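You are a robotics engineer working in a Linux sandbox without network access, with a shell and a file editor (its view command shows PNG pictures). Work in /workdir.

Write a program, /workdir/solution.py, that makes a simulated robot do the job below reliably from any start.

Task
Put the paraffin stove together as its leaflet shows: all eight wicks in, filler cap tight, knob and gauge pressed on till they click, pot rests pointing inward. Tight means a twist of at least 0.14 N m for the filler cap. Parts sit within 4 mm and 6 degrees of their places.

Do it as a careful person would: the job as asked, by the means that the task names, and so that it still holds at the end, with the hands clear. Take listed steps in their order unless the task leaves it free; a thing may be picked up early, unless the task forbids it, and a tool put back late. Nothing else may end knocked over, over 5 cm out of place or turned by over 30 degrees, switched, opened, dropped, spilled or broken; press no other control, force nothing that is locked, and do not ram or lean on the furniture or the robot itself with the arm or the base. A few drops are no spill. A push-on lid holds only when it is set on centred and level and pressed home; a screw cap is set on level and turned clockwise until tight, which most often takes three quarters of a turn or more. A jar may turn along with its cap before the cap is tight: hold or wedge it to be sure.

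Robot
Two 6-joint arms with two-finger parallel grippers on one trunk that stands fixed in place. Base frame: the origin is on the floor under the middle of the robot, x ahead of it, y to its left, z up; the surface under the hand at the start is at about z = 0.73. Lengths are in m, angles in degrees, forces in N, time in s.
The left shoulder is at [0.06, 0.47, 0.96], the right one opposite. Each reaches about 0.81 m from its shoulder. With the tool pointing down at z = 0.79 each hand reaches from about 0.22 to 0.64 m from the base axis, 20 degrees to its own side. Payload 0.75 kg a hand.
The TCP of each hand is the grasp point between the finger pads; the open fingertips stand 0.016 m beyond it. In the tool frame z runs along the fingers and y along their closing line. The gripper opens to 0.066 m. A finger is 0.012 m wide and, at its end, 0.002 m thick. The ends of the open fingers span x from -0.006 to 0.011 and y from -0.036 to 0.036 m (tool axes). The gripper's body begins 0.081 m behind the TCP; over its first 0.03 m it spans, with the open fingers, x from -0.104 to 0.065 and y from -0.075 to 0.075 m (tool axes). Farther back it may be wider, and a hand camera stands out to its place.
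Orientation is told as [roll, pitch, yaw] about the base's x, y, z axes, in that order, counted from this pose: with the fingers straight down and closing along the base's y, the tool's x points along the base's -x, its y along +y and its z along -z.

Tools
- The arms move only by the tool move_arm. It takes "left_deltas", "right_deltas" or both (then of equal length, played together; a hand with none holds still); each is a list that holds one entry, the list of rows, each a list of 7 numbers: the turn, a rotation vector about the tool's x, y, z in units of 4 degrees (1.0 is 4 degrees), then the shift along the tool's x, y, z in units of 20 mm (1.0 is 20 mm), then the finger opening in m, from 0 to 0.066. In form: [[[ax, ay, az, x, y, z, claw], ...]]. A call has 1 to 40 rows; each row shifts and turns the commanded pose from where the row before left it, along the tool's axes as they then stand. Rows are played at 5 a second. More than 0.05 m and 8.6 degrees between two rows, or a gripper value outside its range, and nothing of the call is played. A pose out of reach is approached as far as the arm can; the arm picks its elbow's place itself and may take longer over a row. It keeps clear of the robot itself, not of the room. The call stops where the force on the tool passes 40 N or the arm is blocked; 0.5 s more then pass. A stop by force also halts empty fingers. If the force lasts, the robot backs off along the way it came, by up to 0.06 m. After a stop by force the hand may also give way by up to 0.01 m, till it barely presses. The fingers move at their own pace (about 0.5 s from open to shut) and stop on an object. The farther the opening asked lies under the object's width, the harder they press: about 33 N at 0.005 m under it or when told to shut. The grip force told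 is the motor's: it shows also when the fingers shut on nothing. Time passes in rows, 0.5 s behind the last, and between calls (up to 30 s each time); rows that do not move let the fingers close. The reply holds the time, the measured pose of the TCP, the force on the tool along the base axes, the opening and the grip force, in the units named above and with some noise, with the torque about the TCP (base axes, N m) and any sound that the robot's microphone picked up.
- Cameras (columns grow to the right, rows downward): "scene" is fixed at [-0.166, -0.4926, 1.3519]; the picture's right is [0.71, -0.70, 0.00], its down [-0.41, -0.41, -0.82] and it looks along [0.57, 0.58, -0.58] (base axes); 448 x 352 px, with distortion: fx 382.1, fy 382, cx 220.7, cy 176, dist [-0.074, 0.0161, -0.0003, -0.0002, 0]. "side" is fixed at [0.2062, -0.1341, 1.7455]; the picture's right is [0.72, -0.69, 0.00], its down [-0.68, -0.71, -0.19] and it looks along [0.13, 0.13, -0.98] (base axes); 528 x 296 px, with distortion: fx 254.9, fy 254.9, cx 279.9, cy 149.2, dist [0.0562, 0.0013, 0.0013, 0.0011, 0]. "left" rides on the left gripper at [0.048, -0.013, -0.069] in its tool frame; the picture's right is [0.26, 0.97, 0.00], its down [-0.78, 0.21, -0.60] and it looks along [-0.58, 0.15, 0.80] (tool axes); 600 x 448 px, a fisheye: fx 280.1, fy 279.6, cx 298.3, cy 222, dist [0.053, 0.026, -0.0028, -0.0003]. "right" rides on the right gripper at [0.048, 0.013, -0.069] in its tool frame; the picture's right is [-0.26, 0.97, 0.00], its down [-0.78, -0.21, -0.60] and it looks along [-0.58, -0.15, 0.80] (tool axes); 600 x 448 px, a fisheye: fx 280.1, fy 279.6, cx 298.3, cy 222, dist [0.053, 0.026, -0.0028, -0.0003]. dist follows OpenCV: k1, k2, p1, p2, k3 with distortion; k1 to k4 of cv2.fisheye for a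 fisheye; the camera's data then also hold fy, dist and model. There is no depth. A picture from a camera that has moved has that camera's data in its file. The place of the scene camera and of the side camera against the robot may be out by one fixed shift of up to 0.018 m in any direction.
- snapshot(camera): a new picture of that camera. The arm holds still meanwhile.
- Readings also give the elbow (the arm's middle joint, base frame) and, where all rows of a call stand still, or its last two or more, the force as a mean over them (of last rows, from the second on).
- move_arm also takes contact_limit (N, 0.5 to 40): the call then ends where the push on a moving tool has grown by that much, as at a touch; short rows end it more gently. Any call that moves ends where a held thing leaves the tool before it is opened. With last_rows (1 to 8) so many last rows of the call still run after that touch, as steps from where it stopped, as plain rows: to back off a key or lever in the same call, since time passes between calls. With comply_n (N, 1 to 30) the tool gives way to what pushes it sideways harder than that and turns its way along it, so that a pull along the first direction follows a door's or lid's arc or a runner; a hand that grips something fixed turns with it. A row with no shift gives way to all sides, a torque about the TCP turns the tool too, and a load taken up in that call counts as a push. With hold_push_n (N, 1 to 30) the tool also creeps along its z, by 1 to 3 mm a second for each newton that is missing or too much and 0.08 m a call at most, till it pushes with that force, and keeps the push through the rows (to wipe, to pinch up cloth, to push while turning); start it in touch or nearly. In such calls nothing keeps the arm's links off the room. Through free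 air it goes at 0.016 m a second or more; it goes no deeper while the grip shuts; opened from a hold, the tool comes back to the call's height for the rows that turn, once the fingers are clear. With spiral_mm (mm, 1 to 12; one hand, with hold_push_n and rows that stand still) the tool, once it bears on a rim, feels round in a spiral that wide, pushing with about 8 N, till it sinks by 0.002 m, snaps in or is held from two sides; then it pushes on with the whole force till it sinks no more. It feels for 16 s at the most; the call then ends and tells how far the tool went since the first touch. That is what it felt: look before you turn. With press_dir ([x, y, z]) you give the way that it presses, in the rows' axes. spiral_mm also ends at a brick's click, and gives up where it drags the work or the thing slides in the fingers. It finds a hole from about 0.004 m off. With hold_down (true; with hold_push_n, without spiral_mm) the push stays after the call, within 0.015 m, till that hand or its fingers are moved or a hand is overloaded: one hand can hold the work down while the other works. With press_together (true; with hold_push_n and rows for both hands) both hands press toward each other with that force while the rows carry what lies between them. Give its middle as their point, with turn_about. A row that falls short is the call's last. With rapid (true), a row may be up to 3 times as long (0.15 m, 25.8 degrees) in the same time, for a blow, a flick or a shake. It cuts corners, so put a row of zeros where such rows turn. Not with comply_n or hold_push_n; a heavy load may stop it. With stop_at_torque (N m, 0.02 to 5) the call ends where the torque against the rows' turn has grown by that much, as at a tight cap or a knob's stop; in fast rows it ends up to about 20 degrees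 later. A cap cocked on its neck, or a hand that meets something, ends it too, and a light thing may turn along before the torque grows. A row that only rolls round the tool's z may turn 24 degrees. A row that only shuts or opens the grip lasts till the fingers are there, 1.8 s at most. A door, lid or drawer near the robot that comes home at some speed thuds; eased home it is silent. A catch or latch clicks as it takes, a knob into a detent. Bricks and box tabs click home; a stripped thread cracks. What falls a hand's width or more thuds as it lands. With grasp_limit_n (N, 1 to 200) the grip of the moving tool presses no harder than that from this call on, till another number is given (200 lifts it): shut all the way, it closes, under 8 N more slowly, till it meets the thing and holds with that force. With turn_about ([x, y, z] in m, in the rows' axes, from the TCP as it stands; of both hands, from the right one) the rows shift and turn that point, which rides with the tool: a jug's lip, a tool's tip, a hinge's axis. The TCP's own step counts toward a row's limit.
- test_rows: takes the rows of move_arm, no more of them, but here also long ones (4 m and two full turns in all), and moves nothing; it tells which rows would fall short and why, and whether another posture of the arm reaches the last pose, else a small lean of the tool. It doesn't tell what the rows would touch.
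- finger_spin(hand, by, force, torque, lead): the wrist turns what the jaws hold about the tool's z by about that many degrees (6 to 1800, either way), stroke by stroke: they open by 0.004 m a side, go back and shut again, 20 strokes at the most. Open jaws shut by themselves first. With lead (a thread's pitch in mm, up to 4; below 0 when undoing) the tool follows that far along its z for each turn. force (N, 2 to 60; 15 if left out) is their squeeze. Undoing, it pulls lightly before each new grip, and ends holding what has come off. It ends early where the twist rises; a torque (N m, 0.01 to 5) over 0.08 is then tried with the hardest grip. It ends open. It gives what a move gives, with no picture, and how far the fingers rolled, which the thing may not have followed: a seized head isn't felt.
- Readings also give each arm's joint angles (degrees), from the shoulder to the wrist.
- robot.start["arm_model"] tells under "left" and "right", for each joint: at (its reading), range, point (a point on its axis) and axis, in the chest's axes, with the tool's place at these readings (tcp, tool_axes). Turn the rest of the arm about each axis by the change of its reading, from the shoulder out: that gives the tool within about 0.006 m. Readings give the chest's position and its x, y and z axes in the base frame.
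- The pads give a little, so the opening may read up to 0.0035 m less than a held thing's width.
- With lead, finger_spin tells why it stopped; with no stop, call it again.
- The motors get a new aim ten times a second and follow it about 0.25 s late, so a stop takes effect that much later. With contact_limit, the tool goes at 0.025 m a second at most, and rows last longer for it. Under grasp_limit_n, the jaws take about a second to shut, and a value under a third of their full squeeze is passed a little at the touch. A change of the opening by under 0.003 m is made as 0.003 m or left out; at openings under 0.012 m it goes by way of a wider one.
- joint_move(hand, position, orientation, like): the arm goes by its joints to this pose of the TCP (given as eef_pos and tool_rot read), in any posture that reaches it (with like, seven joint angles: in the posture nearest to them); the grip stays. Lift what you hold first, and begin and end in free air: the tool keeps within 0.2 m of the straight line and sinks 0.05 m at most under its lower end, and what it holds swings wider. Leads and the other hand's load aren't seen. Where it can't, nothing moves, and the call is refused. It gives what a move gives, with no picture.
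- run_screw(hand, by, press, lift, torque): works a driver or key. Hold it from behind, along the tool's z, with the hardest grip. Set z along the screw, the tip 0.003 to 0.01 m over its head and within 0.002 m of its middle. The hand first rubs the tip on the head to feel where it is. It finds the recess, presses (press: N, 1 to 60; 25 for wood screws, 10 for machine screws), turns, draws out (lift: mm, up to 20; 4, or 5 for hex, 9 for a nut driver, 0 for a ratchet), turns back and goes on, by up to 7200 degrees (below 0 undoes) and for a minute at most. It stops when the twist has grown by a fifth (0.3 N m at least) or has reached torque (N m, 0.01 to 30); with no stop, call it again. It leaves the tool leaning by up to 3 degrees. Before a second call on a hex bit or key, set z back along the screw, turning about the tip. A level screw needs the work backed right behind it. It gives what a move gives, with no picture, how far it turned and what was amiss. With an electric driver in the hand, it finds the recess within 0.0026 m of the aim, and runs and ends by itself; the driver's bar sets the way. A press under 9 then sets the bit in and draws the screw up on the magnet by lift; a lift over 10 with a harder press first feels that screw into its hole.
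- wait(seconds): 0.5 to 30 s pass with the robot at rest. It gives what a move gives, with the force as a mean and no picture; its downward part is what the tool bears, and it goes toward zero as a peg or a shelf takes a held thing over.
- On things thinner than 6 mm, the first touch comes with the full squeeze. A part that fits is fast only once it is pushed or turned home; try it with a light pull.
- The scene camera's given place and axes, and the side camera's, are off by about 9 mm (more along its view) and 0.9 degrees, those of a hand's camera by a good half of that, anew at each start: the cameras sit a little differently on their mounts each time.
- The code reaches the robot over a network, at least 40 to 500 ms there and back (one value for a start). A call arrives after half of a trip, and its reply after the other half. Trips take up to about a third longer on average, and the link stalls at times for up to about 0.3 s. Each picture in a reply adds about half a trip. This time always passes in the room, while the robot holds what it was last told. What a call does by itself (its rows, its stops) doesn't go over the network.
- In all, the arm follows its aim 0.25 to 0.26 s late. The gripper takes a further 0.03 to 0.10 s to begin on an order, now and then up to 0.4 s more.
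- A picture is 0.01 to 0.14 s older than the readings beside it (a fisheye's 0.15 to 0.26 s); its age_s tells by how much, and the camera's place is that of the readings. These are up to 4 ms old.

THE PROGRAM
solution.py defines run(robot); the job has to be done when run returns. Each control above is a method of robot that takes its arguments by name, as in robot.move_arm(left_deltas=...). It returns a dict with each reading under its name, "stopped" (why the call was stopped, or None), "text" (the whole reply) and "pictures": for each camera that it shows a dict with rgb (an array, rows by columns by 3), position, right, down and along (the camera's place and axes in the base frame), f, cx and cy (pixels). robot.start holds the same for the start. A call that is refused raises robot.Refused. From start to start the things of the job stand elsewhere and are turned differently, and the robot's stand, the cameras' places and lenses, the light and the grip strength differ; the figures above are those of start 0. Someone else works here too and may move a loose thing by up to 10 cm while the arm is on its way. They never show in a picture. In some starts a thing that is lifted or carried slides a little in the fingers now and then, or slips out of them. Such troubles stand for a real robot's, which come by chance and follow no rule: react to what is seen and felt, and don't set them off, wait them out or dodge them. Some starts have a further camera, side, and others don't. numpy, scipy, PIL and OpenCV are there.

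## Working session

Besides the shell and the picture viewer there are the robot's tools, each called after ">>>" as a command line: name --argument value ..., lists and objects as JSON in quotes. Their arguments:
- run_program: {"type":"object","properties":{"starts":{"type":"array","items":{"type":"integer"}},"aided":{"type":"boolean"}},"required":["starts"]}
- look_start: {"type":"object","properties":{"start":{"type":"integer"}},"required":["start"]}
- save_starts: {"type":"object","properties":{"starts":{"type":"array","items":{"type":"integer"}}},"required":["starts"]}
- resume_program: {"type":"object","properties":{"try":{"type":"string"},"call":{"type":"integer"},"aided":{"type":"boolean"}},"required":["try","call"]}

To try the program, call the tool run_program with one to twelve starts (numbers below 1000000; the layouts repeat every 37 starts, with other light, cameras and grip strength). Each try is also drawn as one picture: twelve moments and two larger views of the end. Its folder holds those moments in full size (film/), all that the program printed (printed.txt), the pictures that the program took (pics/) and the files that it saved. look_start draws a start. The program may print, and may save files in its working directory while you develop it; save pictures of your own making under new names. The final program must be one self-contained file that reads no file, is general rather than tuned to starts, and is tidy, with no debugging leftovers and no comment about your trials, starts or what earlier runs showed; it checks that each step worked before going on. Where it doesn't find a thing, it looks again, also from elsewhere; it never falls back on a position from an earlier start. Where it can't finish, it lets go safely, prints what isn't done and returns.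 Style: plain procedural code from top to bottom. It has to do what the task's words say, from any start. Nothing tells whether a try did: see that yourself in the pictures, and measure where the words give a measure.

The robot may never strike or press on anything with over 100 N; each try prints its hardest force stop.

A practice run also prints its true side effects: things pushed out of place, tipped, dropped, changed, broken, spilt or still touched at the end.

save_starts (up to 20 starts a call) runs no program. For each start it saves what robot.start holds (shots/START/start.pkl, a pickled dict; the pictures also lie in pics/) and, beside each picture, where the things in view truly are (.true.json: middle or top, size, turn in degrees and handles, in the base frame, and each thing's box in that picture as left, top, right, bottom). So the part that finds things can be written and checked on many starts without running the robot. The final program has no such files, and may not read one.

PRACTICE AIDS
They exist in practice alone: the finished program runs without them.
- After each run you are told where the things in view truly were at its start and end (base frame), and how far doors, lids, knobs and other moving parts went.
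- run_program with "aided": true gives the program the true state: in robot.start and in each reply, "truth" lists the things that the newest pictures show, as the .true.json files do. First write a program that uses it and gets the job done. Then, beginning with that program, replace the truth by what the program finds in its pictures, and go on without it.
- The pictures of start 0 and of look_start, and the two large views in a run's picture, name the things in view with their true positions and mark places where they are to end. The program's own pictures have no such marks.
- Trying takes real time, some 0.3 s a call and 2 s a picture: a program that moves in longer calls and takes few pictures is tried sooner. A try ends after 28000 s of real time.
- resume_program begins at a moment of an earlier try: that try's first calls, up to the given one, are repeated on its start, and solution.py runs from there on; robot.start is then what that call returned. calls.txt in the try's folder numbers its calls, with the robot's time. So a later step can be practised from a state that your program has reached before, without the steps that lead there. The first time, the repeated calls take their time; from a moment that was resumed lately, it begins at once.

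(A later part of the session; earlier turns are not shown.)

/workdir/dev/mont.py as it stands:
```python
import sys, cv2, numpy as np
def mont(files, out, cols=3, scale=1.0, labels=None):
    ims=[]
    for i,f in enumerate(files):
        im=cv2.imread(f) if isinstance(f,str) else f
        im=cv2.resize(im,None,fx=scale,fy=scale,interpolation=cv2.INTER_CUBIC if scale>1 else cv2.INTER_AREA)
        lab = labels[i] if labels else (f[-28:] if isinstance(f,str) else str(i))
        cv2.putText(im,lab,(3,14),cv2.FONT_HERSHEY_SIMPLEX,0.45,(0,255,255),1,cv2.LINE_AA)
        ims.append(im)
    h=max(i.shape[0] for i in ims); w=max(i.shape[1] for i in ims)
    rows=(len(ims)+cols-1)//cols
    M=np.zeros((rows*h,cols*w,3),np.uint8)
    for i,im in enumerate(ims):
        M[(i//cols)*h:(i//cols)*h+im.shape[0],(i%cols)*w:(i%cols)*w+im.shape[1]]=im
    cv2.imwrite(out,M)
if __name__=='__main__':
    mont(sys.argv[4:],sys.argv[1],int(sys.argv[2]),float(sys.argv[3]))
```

```bash
cd /workdir; cat dev/t26.py dev/t27.py dev/p26.sh dev/t2.py dev/env.py; cat /tmp/p26_a.txt | tail -40
```

```text
src=open('/workdir/dev/t2.py').read().split('for s in map')[0]
exec(src)
def persist(step,*a):
    for _ in range(30):
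        if step(*a): return
    raise Trouble('keeps failing')
ids=[int(os.path.basename(f)[:-4]) for f in glob.glob('/workdir/dev/worlds/*.pkl')]
ids=sorted(i for i in ids if i>=45 or i==7)
WORLDS=[pickle.load(open(f'/workdir/dev/worlds/{s}.pkl','rb'))[1] for s in ids]
def make(seed):
    global rng
    rng=np.random.default_rng(seed); s=ids[seed%len(ids)]
    a,_=pickle.load(open(f'/workdir/dev/worlds/{rng.choice(ids)}.pkl','rb')); _,w=pickle.load(open(f'/workdir/dev/worlds/{s}.pkl','rb'))
    arms.update(a); vars(world).update(w); upgrade(); world.wanted=None; [setattr(p,"fallen",False) for p in world.parts]
    gap=world.fences[1][1]-1-world.high[1]; world.seats=[]; world.fences=[]
    LOOSE=['heat shield','outer sleeve','inner sleeve','flame spreader','cap','gauge','knob']
    t0=world.tank.copy(); r0=dict(world.racks)
    def body(r): return np.array([[*apply(pose(turn('z',np.degrees(r[2])),[r[0],r[1],0]),[a*r[3],b*r[4],0])[:2],TABLE+0.005,0] for a in np.linspace(-1,1,9) for b in np.linspace(-1,1,9)])
    while True:
        G=pose(place=(*rng.normal(0,1,2)*[0.012,0.025],0))
        world.tank=pose(turn('z',rng.normal(0,8)+rng.choice([-90,90,180,0],p=[.45,.25,.15,.15])),(G@t0)[:3,3])
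        for k in r0:
            o=WORLDS[rng.integers(len(WORLDS))]
            move_rack(k,pose(o['racks'][k][:3,:3]@turn('z',rng.normal(0,3)),world.tank[:3,3]+(o['racks'][k]-o['tank'])[:3,3]+[*rng.normal(0,0.008,2),0]))
        R=rack_solids(); T=tank_solids(world.tank)[:1]
        if not(0.46<world.tank[0,3]<0.635 and -0.11<world.tank[1,3]<0.22 and world.racks['pot rest'][0,3]<0.645 and body(R[0])[:,0].min()>0.24 and world.racks['wick'][0,3]<0.455): continue
        if gaps(body(R[0]),T+[R[1]]).min()>0.02 and gaps(body(R[1]),T).min()>0.02: break
    P={p.kind:p for p in world.parts}
    for k in LOOSE: P[k].held=True
    for k in LOOSE:
        for n in range(5000):
            o=WORLDS[rng.integers(len(WORLDS))]; kk=k if k not in LOOSE[4:] else rng.choice(LOOSE[4:])
            rel=([p for p in o['parts'] if p.kind==kk][0].pose-o['tank'])[:3,3]
            c=world.tank[:3,3]+rel*[1,1,0]+[*rng.normal(0,0.015+n*2e-5,2),0]
            reach=min(length(c[:2]-SHOULDER[h][:2]) for h in HANDS)
            if c[0]>0.258 and reach<0.72 and -0.33<c[1]<0.42 and gaps(np.array([[*c[:2],TABLE+0.005,radius_of(k)]]),solids()).min()>0.022: break
        P[k].pose=pose(place=c); P[k].held=False
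    skin = np.concatenate([apply(part.pose, corners_of(part.kind)) for part in world.parts])
    world.low, world.high = skin[:, :2].min(axis=0), skin[:, :2].max(axis=0)
    world.back = max(world.high[0] + 0.025, world.tank[0, 3] + 0.16)
    left,right=world.high[1]+gap,world.low[1]-0.05
    world.spots=grid(np.arange(world.low[0], world.back - 0.05, 0.01),np.arange(world.low[1],left,0.01),[TABLE])
    world.fences=[solid(pose(place=(x,y,TABLE)),0,h,0,(1,1)) for x,y,h in ((world.back+1,0,0.3),(0,left+1,0.065),(0,right-1,0.08),(0,right-1.12,0.16))]
    return s
if __name__=='__main__':
  for seed in range(int(sys.argv[1]),int(sys.argv[2])):
    s=make(seed)
    t0=time.time(); print(seed,s,world.tank[:2,3],round(heading(world.tank[:,0])),end='')
    try: assemble()
    except Trouble as e: print(' !!!',e,end='')
    print(' ->',world.tank[:2,3],'(%.0fs)'%(time.time()-t0),flush=True)
import sys; seeds=list(map(int,sys.argv[1:]))
__name__='x'
exec(open('/workdir/dev/t26.py').read())
def plot(title,marks=()):
    S=620; im=np.full((S*62//100,S*90//100,3),255,np.uint8)
    xs=0.80-np.arange(im.shape[0])/S; ys=0.47-np.arange(im.shape[1])/S
    P=grid(xs,ys); rows=solids().copy(); tall=rows[:,8].copy(); rows[:,7]=0;rows[:,8]=2
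    G=np.concatenate([gaps(np.c_[p,np.ones(len(p)),np.zeros(len(p))],rows)<0.0008 for p in np.array_split(P,20)])
    H=(G*(tall-0.7)).max(axis=1).reshape(im.shape[:2]); im[H>0]=np.stack([220-900*np.minimum(H,0.22)]*3,-1)[H>0]
    px=lambda p:(int((0.47-p[1])*S),int((0.8-p[0])*S))
    for h in HANDS: cv2.circle(im,px(SHOULDER[h]),int(0.585*S),(0,160,0),1)
    for p,c in ((NECK,(0,0,0)),(KNOB_SPINDLE,(0,0,255)),(GAUGE_SPINDLE,(255,200,0))): cv2.circle(im,px(apply(world.tank,p)),8,c,2)
    for m in marks: cv2.drawMarker(im,px(m),(255,0,255),cv2.MARKER_TILTED_CROSS,14,2)
    cv2.putText(im,title,(4,16),0,0.5,(0,0,200),1); return im
ims=[]
for seed in seeds:
    s=make(seed); print(seed,end='')
    import io,contextlib
    try:
        with contextlib.redirect_stdout(io.StringIO()): assemble()
        print(' OK'); continue
    except Trouble as e: print(' !!!',e); msg=str(e)
    kind=[k for k in ('gauge','knob','wick','pot rest','cap','inner sleeve','outer sleeve','heat shield','flame spreader') if k in msg]
    marks=[]
    if kind:
      for part in [p for p in world.parts if p.kind==kind[0] and not p.fitted][:1]:
        rows=solids(part); marks.append(part.pose[:3,3])
        for st in [station_of(part)]+free_for(part,world.seats)[:4]:
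            print('   ',st.on_tank,st.pose[:2,3],round(heading(st.pose[:,0])),' '.join('%s%d:%.1f'%(h[0],n,c) for h in HANDS for n,hold in enumerate(holds(part)) for c in [float(best_stance(h,part.kind,hold,st,rows)[0])] if c<np.inf)[:110])
    ims+=[plot('%d %s'%(seed,kind[0] if kind else msg),marks)]
while len(ims)%4: ims.append(ims[0]*0)
cv2.imwrite('/workdir/v/m.jpg',cv2.resize(np.vstack([np.hstack(ims[i:i+4]) for i in range(0,len(ims),4)]),None,fx=0.8,fy=0.8,interpolation=cv2.INTER_AREA))
#!/bin/bash
# usage: p26.sh from to
export OMP_NUM_THREADS=1 OPENBLAS_NUM_THREADS=1
m=$(( ($1+$2)/2 ))
python3 /workdir/dev/t26.py $1 $m > /tmp/p26a.txt 2>&1 &
python3 /workdir/dev/t26.py $m $2 > /tmp/p26b.txt 2>&1
wait
cat /tmp/p26a.txt /tmp/p26b.txt > /tmp/p26_$3.txt
grep -c . /tmp/p26_$3.txt; grep -h '!!!\|Error' /tmp/p26_$3.txt | sed 's/\(wi:[a-z0-9/]* \)\+/wi.. /' | cut -c1-240
exec(open('/workdir/dev/env.py').read())
import os
rng=np.random.default_rng(int(os.environ.get('SEED',0)))
def hop(part,way):
    print(' %s:%s%.0f/%d%s'%(part.kind[:2],way.hand[0],way.cost,np.degrees(np.arccos(-way.hold.tool[2,2])),'' if way.station is way.goal else '>'),end='')
    world.wanted=part; s=way.station; part.pose=s.pose; part.hole=s if s.depth else None
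    if not s.depth: part.pose=shifted(part.pose,*rng.normal(0,0.002,2))
    return True
def pull_tank(shift):
    plan=plan_pull(shift)
    if plan.cost==np.inf: raise Trouble('no hold on tank')
    hand,hold=plan.hand,plan.hold; print(' P%s%d'%(hand[0],np.degrees(np.arccos(-hold.tool[2,2])).round()),end='')
    d=world.tank[:2,:3]@(hold.point*[1,1,0]); yaw=0.5*wrap(heading(shift)-heading(d),180)*min(length(shift)/0.085,1)+rng.normal(0,2)
    move_tank(shifted(world.tank,*shift+rng.normal(0,0.004,2))@pose(turn('z',yaw),hold.point*[1,1,0])@pose(place=-hold.point*[1,1,0]))
def screw_cap(part): plan_screwing(); return True
def survey(): pass
def anchor(hand): pass
MISHAPS=0; world.robot=Record(Refused=Trouble)
for s in map(int,sys.argv[1:]):
    a,w=pickle.load(open(f'/workdir/dev/worlds/{s}.pkl','rb')); arms.update(a); vars(world).update(w); upgrade(); world.wanted=None; [setattr(p,"fallen",False) for p in world.parts]
    t0=time.time(); print(s,world.tank[:2,3],end='')
    try: assemble()
    except Trouble as e: print(' !!!',e,end='')
    print(' ->',world.tank[:2,3],'(%.0fs)'%(time.time()-t0),flush=True)
import glob,pickle,sys,time
sys.path.insert(0,'/workdir/dev')
def LOG(*a): pass
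def SHOW(*a,**k): pass
def SOUND(r): return ""
for _f in sorted(glob.glob('/workdir/src/*.py')): exec(compile(open(_f).read(),_f,'exec'))
from mont import mont
np.set_printoptions(precision=2,suppress=True,linewidth=200)
def load(s):
    set_up_arms(Record(start=pickle.load(open(f'/workdir/shots/{s}/start.pkl','rb'))))
    tr,L=pickle.load(open(sorted(glob.glob(f'/workdir/runs/*_start{s}/survey.pkl'))[-1],'rb'))
    return tr,[refresh(v) for v in L]
def draw(view,frame,outline_from,scale=2,crop=None,col=(0,0,255),im=None):
    if im is None: im=cv2.resize(np.ascontiguousarray(view.rgb[...,::-1]),None,fx=scale,fy=scale,interpolation=cv2.INTER_CUBIC)
    U=pixels_of(view,apply(frame,outline_from(apply(inverse(frame),view.camera[:3,3]),view)[:,:3])); F=sample(view.free,U)>0.5
    for u,f in zip(U,F): cv2.circle(im,tuple(((u+0.5)*scale-0.5).round().astype(int).tolist()),1,col if f else (120,120,120),-1)
    if crop:
        c=((U.min(0)+U.max(0))/2*scale).astype(int); x0=np.clip(c[0]-crop//2,0,im.shape[1]-crop); y0=np.clip(c[1]-crop//2,0,im.shape[0]-crop); im=im[y0:y0+crop,x0:x0+crop].copy()
    return im
def state(run,n=None):
    f=open('/workdir/runs/%s/states.pkl'%run,'rb')
    while True:
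        try: k,a,w=pickle.load(f)
        except EOFError: break
        if k==n: break
    arms.update(a); vars(world).update(w); return k
def view_at(run,n):
    v,a,w=pickle.load(open('/workdir/runs/%s/views/%04d.pkl'%(run,n),'rb')); arms.update(a); vars(world).update(w)
    v=Record(**v); v.rgb=cv2.imdecode(v.png,1); return refresh(v)
def TRUTH(*a): return ''
def CHECKPOINT(*a): pass
def survey_views(run):
    """calibrated survey views of a run, and the truth seen in them"""
    if 'survey' in run:
        a,w=pickle.load(open('/tmp/world%s.pkl'%run[6:],'rb')); arms.update(a); world.tank=w['tank']; world.old=w
        return [refresh(v) for v in pickle.load(open('/workdir/runs/012_start%s/survey.pkl'%run[6:],'rb'))[1] if v.tag!='fing']
    fs=sorted(glob.glob('/workdir/runs/%s/views/*.pkl'%run)); V=[]
    for f in fs:
        v,a,w=pickle.load(open(f,'rb'))
        if w['parts']: break
        v=Record(**v); v.rgb=cv2.imdecode(v.png,1)
        if v.tool[2,2]<-0.7 or v.tool[2,3]<1.05: V.append(v)
    n,a,w=pickle.load(open(glob.glob('/workdir/runs/%s/ck/*surveyed*'%run)[0],'rb')); arms.update(a); world.tank=w['tank']; world.old=w
    return [refresh(v) for v in V]
def upgrade():
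    """old pickled worlds: fences from their spots"""
    S=world.spots
    if not np.allclose(S[:,2],TABLE):
        m=(S[:,2]==0)&(S[:,1]>world.high[1]+0.04); left=S[m,1].min(initial=world.high[1]+0.198); right=world.low[1]-0.05
        world.spots=grid(np.unique(S[:,0]),np.arange(world.low[1],left,0.01),[TABLE])
        world.fences=[solid(pose(place=(x,y,TABLE)),0,h,0,(1,1)) for x,y,h in ((world.back+1,0,0.3),(0,left+1,0.065),(0,right-1,0.08),(0,right-1.12,0.16))]
260 45 [ 0.51 -0.03] 87 fl:l4/0 in:l4/0 ca:l6/19 kn:l5/0 ga:l4/0 Pr8 Pr0 Pl0 ca:l4/0 ga:l4/0 kn:l7/19 wi:r4/10 wi:r4/10 wi:r4/10 wi:r4/0 wi:r4/0 wi:r4/0 wi:r4/0 wi:r4/0 in:l4/10 ou:l4/0 he:l4/0 fl:l5/0 po:r8/19 po:r8/0> po:l4/0 po:r4/0 po:r4/0 -> [ 0.35 -0.  ] (8s)
261 46 [ 0.61 -0.1 ] 176 ou:l4/0 fl:l5/10 in:r4/0 ca:r4/0 kn:l4/0 Pr8 Pr8 Pr8 Pl0 ca:r7/19 ga:l4/0 kn:l6/10 wi:r5/19 wi:r5/19 wi:r5/10 wi:r5/10 wi:r4/10 wi:r4/10 wi:r4/0 wi:r4/0 in:r4/10 ou:l4/0 he:l6/29 fl:l5/10 po:r13/0> po:l9/52 po:r12/0> po:r7/40 po:r13/29> po:l7/40 po:r10/52 -> [0.39 0.01] (10s)
262 47 [0.61 0.03] -178 fl:l4/0 ca:r4/0 Pl40 ou:l4/0 Pl16 Pl0 Pl0 ca:r9/0> ca:l4/10 ga:r4/0 kn:r9/0> kn:l4/10 wi:r7/40 wi:l6/29 wi:r9/19> wi:l4/0 wi:r6/29 wi:l5/29 wi:r5/29 wi:l5/19 wi:r5/19 in:l4/0 ou:l4/0 he:l5/19 fl:l4/0 po:r11/40> po:l4/0 po:r10/59 po:r9/59 po:r8/52 -> [0.4  0.09] (11s)
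263 48 [0.59 0.07] -84 in:l4/0 ca:l4/10 kn:l4/0 ga:l4/0 Pl16 Pl0 Pl0 ca:l4/0 ga:l5/19 kn:l4/0 wi:r6/29 wi:r6/29 wi:r5/19 wi:r5/19 wi:r5/19 wi:l5/19 wi:r4/10 wi:r4/10 in:l4/0 ou:l4/0 he:l4/0 fl:l4/0 po:r9/19> po:l4/0 po:r8/52 po:r5/29 po:r6/29 -> [0.39 0.05] (7s)
264 49 [0.53 0.15] 88 fl:l4/0 ca:l4/0 ga:l4/10 Pl0 Pl0 Pl0 ca:l5/0 ga:l4/0 kn:l5/0 wi:l5/19 wi:l6/29 wi:l5/10 wi:l5/19 wi:l4/10 wi:l4/10 wi:l4/0 wi:l4/0 in:l4/0 ou:l4/0 he:l4/0 fl:l4/0 po:r11/29> po:l5/0 po:r12/50> po:l5/0 po:r11/68 po:r8/52 -> [0.35 0.15] (7s)
265 50 [0.52 0.03] 171 ca:l4/0 Pl8 Pl0 ca:l4/0 ga:l4/0 kn:l4/10 wi:r7/29 wi:r6/29 wi:l6/29 wi:r6/29 wi:l5/19 wi:r5/19 wi:l5/19 wi:r5/19 in:l4/0 ou:l4/0 he:l4/0 fl:l5/10 po:r10/50 po:r10/59 po:r8/50 po:r12/68 -> [0.42 0.06] (6s)
266 51 [0.53 0.11] -83 in:l4/0 Pl0 he:l4/0 ou:l4/0 fl:l5/0 kn:l4/0 Pl0 Pl0 Pl0 ca:r6/10 ga:r9/29 kn:l4/0 wi:l5/19 wi:l5/19 wi:l4/10 wi:l5/10 wi:l4/0 wi:l4/10 wi:l4/0 wi:l4/0 in:l4/0 ou:l4/0 he:l4/0 fl:l5/0 po:l8/40 po:r10/29> po:l5/0 po:r10/29> po:l4/0 po:r6/40 -> [0.36 0.15] (10s)
267 52 [0.61 0.11] -88 he:l5/19 ou:l4/0 fl:l7/19 in:l4/0 ca:l4/0 kn:l9/40 Pl24 Pl16 Pl0 Pl0 Pl0 ca:l4/0 ga:l4/0 kn:r8/0> kn:l4/0 wi:l5/19 wi:l5/10 wi:l6/29 wi:l5/19 wi:l4/10 wi:l4/10 wi:l4/0 wi:l4/0 in:l4/0 ou:l4/0 he:l4/0 fl:l7/29 po:r17/68> po:l5/0 po:r17/68> po:l5/0 po:r18/68> po:l4/0 po:r20/68 -> [0.38 0.22] (13s)
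268 53 [0.55 0.01] -92 fl:l4/0 in:l4/0 kn:l5/10 ga:l4/0 Pl16 Pl0 Pl0 ca:r4/0 ga:l6/19 kn:l4/0 wi:r5/19 wi:r5/19 wi:r5/19 wi:r5/19 wi:r5/10 wi:r4/10 wi:r4/10 wi:r4/10 in:l4/0 ou:l4/0 he:l4/0 fl:l4/0 po:r9/50 po:r9/19> po:l4/0 po:r6/19 po:r12/68 -> [0.38 0.03] (8s)
269 54 [0.48 0.07] -91 fl:l4/0 ca:l4/0 kn:r4/0 ga:l5/10 Pl0 Pl0 ca:l4/0 ga:l7/10 kn:r6/10 wi:r5/19 wi:r5/19 wi:r5/19 wi:r5/10 wi:r4/10 wi:r4/10 wi:r4/10 wi:r5/19 in:l4/0 ou:l4/0 he:l4/0 fl:l4/0 po:r9/52 po:r8/10> po:l4/0 po:r5/19 po:r7/40 -> [0.34 0.04] (9s)
270 55 [0.6  0.06] 107 fl:r4/0 kn:l4/0 ga:l4/0 Pr32 Pl16 Pl0 ca:l4/0 ga:l4/0 kn:l6/19 wi:r5/19 wi:r5/19 wi:r5/19 wi:r5/10 wi:r4/10 wi:r4/10 wi:r4/10 wi:r4/0 in:l4/10 ou:l4/0 he:l9/40 fl:r5/10 po:r10/29> po:l4/0 po:r10/59 po:r9/52 po:r8/52 -> [0.38 0.02] (6s)
271 56 [0.57 0.19] -91 fl:l5/0 ca:l4/0 kn:l4/0 ga:l4/0 Pl0 Pl0 ca:l4/0 ga:l5/10 kn:l4/0 wi:l4/10 wi:l4/0 wi:l4/10 wi:l4/0 wi:l4/0 wi:l4/0 wi:l4/0 wi:l4/0 in:l4/0 ou:l4/0 he:l4/0 fl:l5/0 po:l13/52> po:l5/19 po:r14/59> po:l4/0 po:r10/59 po:r11/68 -> [0.46 0.16] (8s)
272 57 [0.56 0.06] -79 he:l4/0 fl:l5/10 ga:l5/10 Pl8 ou:l4/0 Pl0 Pl0 Pl0 !!! no hand can take the cap to its place -> [0.35 0.09] (12s)
273 58 [0.52 0.06] 0 fl:l5/0 in:l4/0 ca:l4/0 kn:l4/0 ga:l5/0 Pl0 Pl0 Pl0 ca:l4/0 ga:l5/0 kn:l4/0 wi:l7/40 wi:l6/29 wi:r7/40 wi:l6/29 wi:l5/19 wi:l5/19 wi:l4/10 wi:l5/19 in:l4/0 ou:l4/0 he:l4/0 fl:l5/0 po:r10/19> po:l5/0 po:r10/19> po:l5/0 po:r9/19> po:l4/10 po:r12/52 -> [0.36 0.11] (8s)
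274 59 [0.56 0.17] 93 fl:l4/0 ca:l5/10 kn:l4/0 ga:l5/10 Pl0 Pl0 Pl0 ca:l5/10 ga:l5/10 kn:l4/0 wi:r7/40 wi:r7/40 wi:r6/29 wi:r6/29 wi:r5/29 wi:r5/29 wi:r5/19 wi:r5/19 in:l4/0 ou:l4/0 he:l4/0 fl:l4/0 po:r11/40> po:l4/10 po:r12/50> po:l4/0 po:r13/52> po:l5/10 po:r11/68 -> [0.35 0.11] (8s)
275 60 [0.57 0.03] 95 fl:l4/0 in:l4/0 kn:r4/0 ga:r4/0 Pl24 Pl8 Pl0 ca:l4/0 ga:r7/19 kn:r4/0 wi:r5/19 wi:r5/19 wi:r5/19 wi:r5/10 wi:r4/10 wi:r4/10 wi:r4/10 wi:r4/0 in:l4/0 ou:l4/0 he:l5/19 fl:l4/0 po:r9/10> po:l4/0 po:r8/52 po:r6/29 po:r8/52 -> [0.36 0.03] (7s)
276 61 [ 0.51 -0.01] -99 fl:l4/0 ca:l4/0 kn:l6/10 ga:l4/0 Pl8 Pr0 Pl0 ca:l4/0 ga:l5/19 kn:l4/0 wi:r5/10 wi:r4/10 wi:r4/10 wi:r4/0 wi:r4/0 wi:r4/0 wi:r4/0 wi:r4/0 in:l4/0 ou:l4/0 he:l4/0 fl:l4/0 po:r7/29 po:r7/29 po:r4/0 po:r5/19 -> [0.33 0.01] (9s)
277 62 [ 0.55 -0.01] -86 ou:l4/0 fl:r5/0 kn:l4/0 ga:r4/0 Pl24 Pl16 Pl0 Pl0 ca:r6/10 ga:r5/10 kn:l4/0 wi:r5/19 wi:r5/19 wi:r5/19 wi:r5/19 wi:r5/10 wi:r4/10 wi:r4/10 wi:r4/10 in:l4/0 ou:l4/0 he:l4/0 fl:r7/19 po:r9/50 po:r8/40 po:r5/19 po:r13/68 -> [0.36 0.05] (9s)
278 63 [0.56 0.03] -95 ou:l4/0 fl:l4/0 ca:l4/0 kn:l4/0 ga:l4/10 Pl16 Pl0 Pl0 ca:l4/0 ga:l5/19 kn:l4/0 wi:r6/19 wi:r6/19 wi:r5/19 wi:r5/19 wi:r5/19 wi:r5/10 wi:r4/10 wi:r4/10 in:l4/0 ou:l4/0 he:l4/0 fl:l4/0 po:r9/19> po:l4/0 po:r8/52 po:r5/19 po:r5/19 -> [0.38 0.05] (8s)
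279 64 [0.58 0.02] 83 fl:l4/0 ca:l5/10 Pl16 Pl8 Pl0 ca:l5/10 ga:r7/10 kn:r4/0 wi:r5/19 wi:r5/19 wi:r5/19 wi:r4/10 wi:r4/10 wi:r4/10 wi:r4/10 wi:r4/0 in:l4/0 ou:l4/0 he:l7/29 fl:l4/0 po:r11/19> po:l5/29 po:r20/68> po:l8/19 po:r18/68> po:r5/10 po:r12/52 -> [0.36 0.03] (7s)
280 65 [ 0.46 -0.05] -104 fl:l5/0 in:l4/0 kn:l4/0 Pr0 Pl0 ca:l4/10 ga:r4/0 kn:l4/0 wi:r4/10 wi:r4/10 wi:r4/10 wi:r4/10 wi:r4/0 wi:r4/0 wi:r4/0 wi:r4/0 in:l4/0 ou:l4/0 he:l4/0 fl:l5/0 po:r7/19 po:r7/29 po:r6/0 po:r4/10 -> [ 0.34 -0.  ] (7s)
281 66 [0.54 0.13] -73 ca:l4/0 Pl0 ca:l4/0 he:l4/0 ga:l14/40> ga:l5/19 kn:l4/0 wi:l5/19 wi:l5/19 wi:l4/10 wi:l5/10 wi:l4/10 wi:l4/10 wi:l4/0 wi:l4/0 in:l4/0 ou:l4/0 he:l4/0 fl:l5/10 po:r14/0> po:l8/50 po:r17/52> po:l8/52 po:r14/52> po:l6/29 po:r8/52 -> [0.48 0.13] (12s)
282 67 [0.56 0.01] -103 fl:l5/0 in:l4/10 ca:l4/0 kn:l4/0 ga:r4/0 Pl16 Pl0 Pl0 ca:l4/0 ga:r5/0 kn:l4/0 wi:r5/19 wi:r5/19 wi:r5/19 wi:r5/19 wi:r5/10 wi:r4/10 wi:r4/10 wi:r4/10 in:l4/0 ou:l4/0 he:l4/0 fl:l5/0 po:r9/19> po:l4/0 po:r8/52 po:r7/40 po:r8/52 -> [0.36 0.04] (8s)
283 68 [0.53 0.12] 90 fl:l4/0 ca:l5/10 kn:l5/10 ga:l5/10 Pl0 Pl0 Pl0 ca:l5/10 ga:l5/10 kn:l7/10 wi:l6/29 wi:l6/29 wi:l5/19 wi:l5/19 wi:l4/10 wi:l5/19 wi:l4/0 wi:l4/10 in:l4/0 ou:l4/0 he:l4/0 fl:l4/0 po:r10/19> po:l5/0 po:r10/19> po:l5/0 po:r8/52 po:r8/52 -> [0.35 0.11] (7s)
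284 69 [ 0.56 -0.01] -86 fl:l4/0 Pr16 Pr8 Pl0 ca:r4/0 ga:r4/0 kn:r6/10 wi:r5/19 wi:r5/19 wi:r5/19 wi:r4/10 wi:r4/10 wi:r4/0 wi:r4/0 wi:r4/0 in:l4/0 ou:l4/0 he:l4/0 fl:l4/0 po:r9/52 po:r9/10> po:l4/0 po:r5/19 po:r8/40 -> [0.35 0.02] (7s)
285 70 [0.62 0.15] 88 ou:l4/0 fl:l5/0 kn:l4/0 ga:l5/19 Pl32 Pl0 Pl0 Pl0 !!! no hand can take the cap to its place -> [0.38 0.18] (14s)
286 71 [0.55 0.16] 95 in:l4/0 ca:l5/10 kn:l4/0 ga:l5/10 Pl0 Pl0 Pl0 Pl0 ca:l5/10 ga:l5/10 kn:l4/0 wi:r6/29 wi:r6/29 wi:l6/29 wi:r5/19 wi:r5/19 wi:r5/19 wi:r5/10 wi:r5/10 in:l4/0 ou:l4/0 he:l4/0 fl:l4/0 po:r9/19> po:l4/0 po:r10/29> po:l4/0 po:r9/50 po:r8/52 -> [0.33 0.09] (7s)
287 72 [ 0.52 -0.03] -168 fl:l4/0 Pr8 Pr0 Pl0 ca:r6/19 ga:r4/0 kn:r9/19 wi:r5/10 wi:r4/10 wi:r4/10 wi:r4/10 wi:r4/10 wi:r4/0 wi:r4/0 wi:r4/0 in:l4/0 ou:l4/0 he:l4/0 fl:l5/0 po:r7/29 po:r9/10> po:l4/0 po:r5/10 po:r9/52 -> [0.35 0.  ] (7s)
288 73 [0.53 0.11] -90 fl:l4/0 in:l4/0 ca:l4/0 kn:l4/0 Pl0 Pl0 Pl0 ca:l4/0 ga:l4/0 kn:l4/0 wi:l6/29 wi:l6/29 wi:l5/19 wi:l5/19 wi:l4/10 wi:l4/10 wi:l4/0 wi:l4/10 in:l4/0 ou:l4/0 he:l4/0 fl:l4/0 po:l8/40 po:r10/19> po:l5/0 po:r8/52 po:r8/52 -> [0.36 0.12] (8s)
289 74 [ 0.57 -0.05] -6 fl:l4/0 in:l4/0 kn:l4/10 Pr16 Pr8 Pl0 ca:r4/0 ga:r14/0> ga:l10/29 kn:l4/0 wi:r5/19 wi:r5/19 wi:r5/19 wi:r5/10 wi:r4/10 wi:r4/10 wi:r4/10 wi:r4/10 in:l4/10 ou:l4/0 he:l5/19 fl:l5/10 po:r13/0> po:l9/52 po:r11/0> po:r7/40 po:r12/19> po:l7/29 po:r9/52 -> [0.38 0.01] (10s)
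290 75 [0.61 0.06] -94 fl:l4/0 ca:l4/0 kn:l6/29 ga:l4/0 Pl16 Pl0 Pl0 ca:l4/0 ga:l5/10 kn:l9/29 wi:r7/29 wi:r6/29 wi:r6/29 wi:r6/29 wi:r6/29 wi:r5/19 wi:r5/19 wi:r5/19 in:l4/0 ou:l4/0 he:l5/10 fl:l4/0 po:r12/50> po:l4/0 po:r9/59 po:r8/52 po:r8/52 -> [0.39 0.08] (7s)
291 76 [0.54 0.11] 80 fl:l5/10 in:l4/0 Pl0 Pl0 ca:l5/10 ga:l4/0 Pl0 ca:l4/0 ga:l4/0 kn:l5/19 wi:l6/29 wi:l5/19 wi:l6/29 wi:l6/19 wi:l5/10 wi:l5/19 wi:l4/10 wi:l4/10 in:l4/0 ou:l4/0 he:l4/0 fl:l5/10 po:r11/19> po:l5/10 po:r11/29> po:l5/10 po:r8/52 po:r8/52 -> [0.37 0.12] (7s)
292 77 [0.51 0.  ] -86 ou:l4/0 fl:l5/0 ca:l4/0 Pr8 Pl0 ca:l4/10 ga:l7/19 kn:l4/0 wi:r5/19 wi:r5/19 wi:r5/19 wi:r4/10 wi:r4/10 wi:r4/10 wi:r4/0 wi:r4/0 in:l4/10 ou:l4/0 he:l4/0 fl:l6/10 po:r8/40 po:r7/40 po:r5/10 po:r12/68 -> [0.38 0.01] (7s)
293 78 [ 0.5  -0.01] -93 ou:l4/0 in:l4/0 ca:l4/0 ga:l5/0 Pr8 Pl0 ca:l4/0 ga:l6/19 kn:l4/0 wi:r6/29 wi:r6/19 wi:r5/19 wi:r5/19 wi:r5/19 wi:r5/10 wi:r4/10 wi:r4/10 in:l4/0 ou:l4/0 he:l4/0 fl:l5/0 po:r12/10> po:l8/19 po:r12/10> po:l7/19 po:r10/10> po:l6/29 po:r4/10 -> [0.39 0.04] (8s)
294 79 [0.56 0.07] -2 fl:l4/0 in:l4/0 kn:r4/0 ga:l6/10 Pl8 Pr16 Pl0 Pl0 ca:l6/19 ga:l5/10 kn:r4/0 wi:r5/19 wi:r5/19 wi:r5/19 wi:r5/19 wi:r4/10 wi:r4/10 wi:r4/10 wi:r4/10 in:l4/10 ou:l4/0 he:l4/0 fl:l5/0 po:r9/19> po:l4/0 po:r8/52 po:r10/59 po:r8/52 -> [0.38 0.02] (7s)
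295 80 [0.52 0.17] -86 ca:l5/10 kn:l5/0 ga:l5/10 Pl0 Pl0 Pl0 ca:r4/10 ga:l5/10 kn:l4/0 wi:l5/19 wi:l6/29 wi:l5/19 wi:l5/19 wi:l4/10 wi:l5/19 wi:l4/10 wi:l4/10 in:l4/0 ou:l4/0 he:l4/0 fl:l5/0 po:l10/52 po:r10/68 po:r9/59 po:r9/52 -> [0.33 0.14] (7s)
296 7 [0.54 0.01] 178 fl:l4/0 in:l4/0 ca:r4/0 ga:r5/10 Pl16 Pl8 Pl0 ca:r5/10 ga:r4/0 kn:l5/10 wi:r5/19 wi:r5/19 wi:r5/19 wi:r4/10 wi:r4/10 wi:r4/10 wi:r4/10 wi:r4/0 in:l4/0 ou:l4/0 he:l4/0 fl:l4/0 po:r10/0> po:l5/29 po:r10/19> po:l4/0 po:r16/68> po:r5/10 po:r12/52 -> [0.36 0.02] (8s)
297 45 [0.54 0.05] -83 ca:l4/0 Pl8 Pl0 ca:l5/10 !!! no hand can take the gauge to its place -> [0.44 0.04] (16s)
298 46 [ 0.62 -0.07] 83 ou:l4/0 in:l4/0 ca:l4/0 ga:r4/10 Pl48 fl:l7/29 Pr32 Pl16 Pl0 Pl0 ca:l4/0 ga:r9/0> ga:l5/19 kn:r5/10 wi:r6/29 wi:r6/29 wi:r6/29 wi:r5/19 wi:r5/19 wi:r5/19 wi:r5/19 wi:r5/10 in:l4/0 ou:l4/0 he:l6/29 fl:l4/0 po:r11/10> po:l7/19 po:r11/10> po:l6/19 po:r10/10> po:l5/29 po:r18/35> po:r4/10 -> [0.4  0.06] (10s)
299 47 [0.58 0.06] 77 fl:l4/0 ca:l4/0 ga:l5/19 Pl8 Pl0 Pl0 ca:l4/0 ga:l4/0 kn:l6/19 wi:r5/19 wi:r5/19 wi:r5/19 wi:r5/19 wi:r4/10 wi:r4/10 wi:r4/10 wi:r4/10 in:l4/0 ou:l4/0 he:l5/10 fl:l4/0 po:r9/19> po:l4/0 po:r8/52 po:r9/59 po:r8/52 -> [0.36 0.03] (7s)
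```

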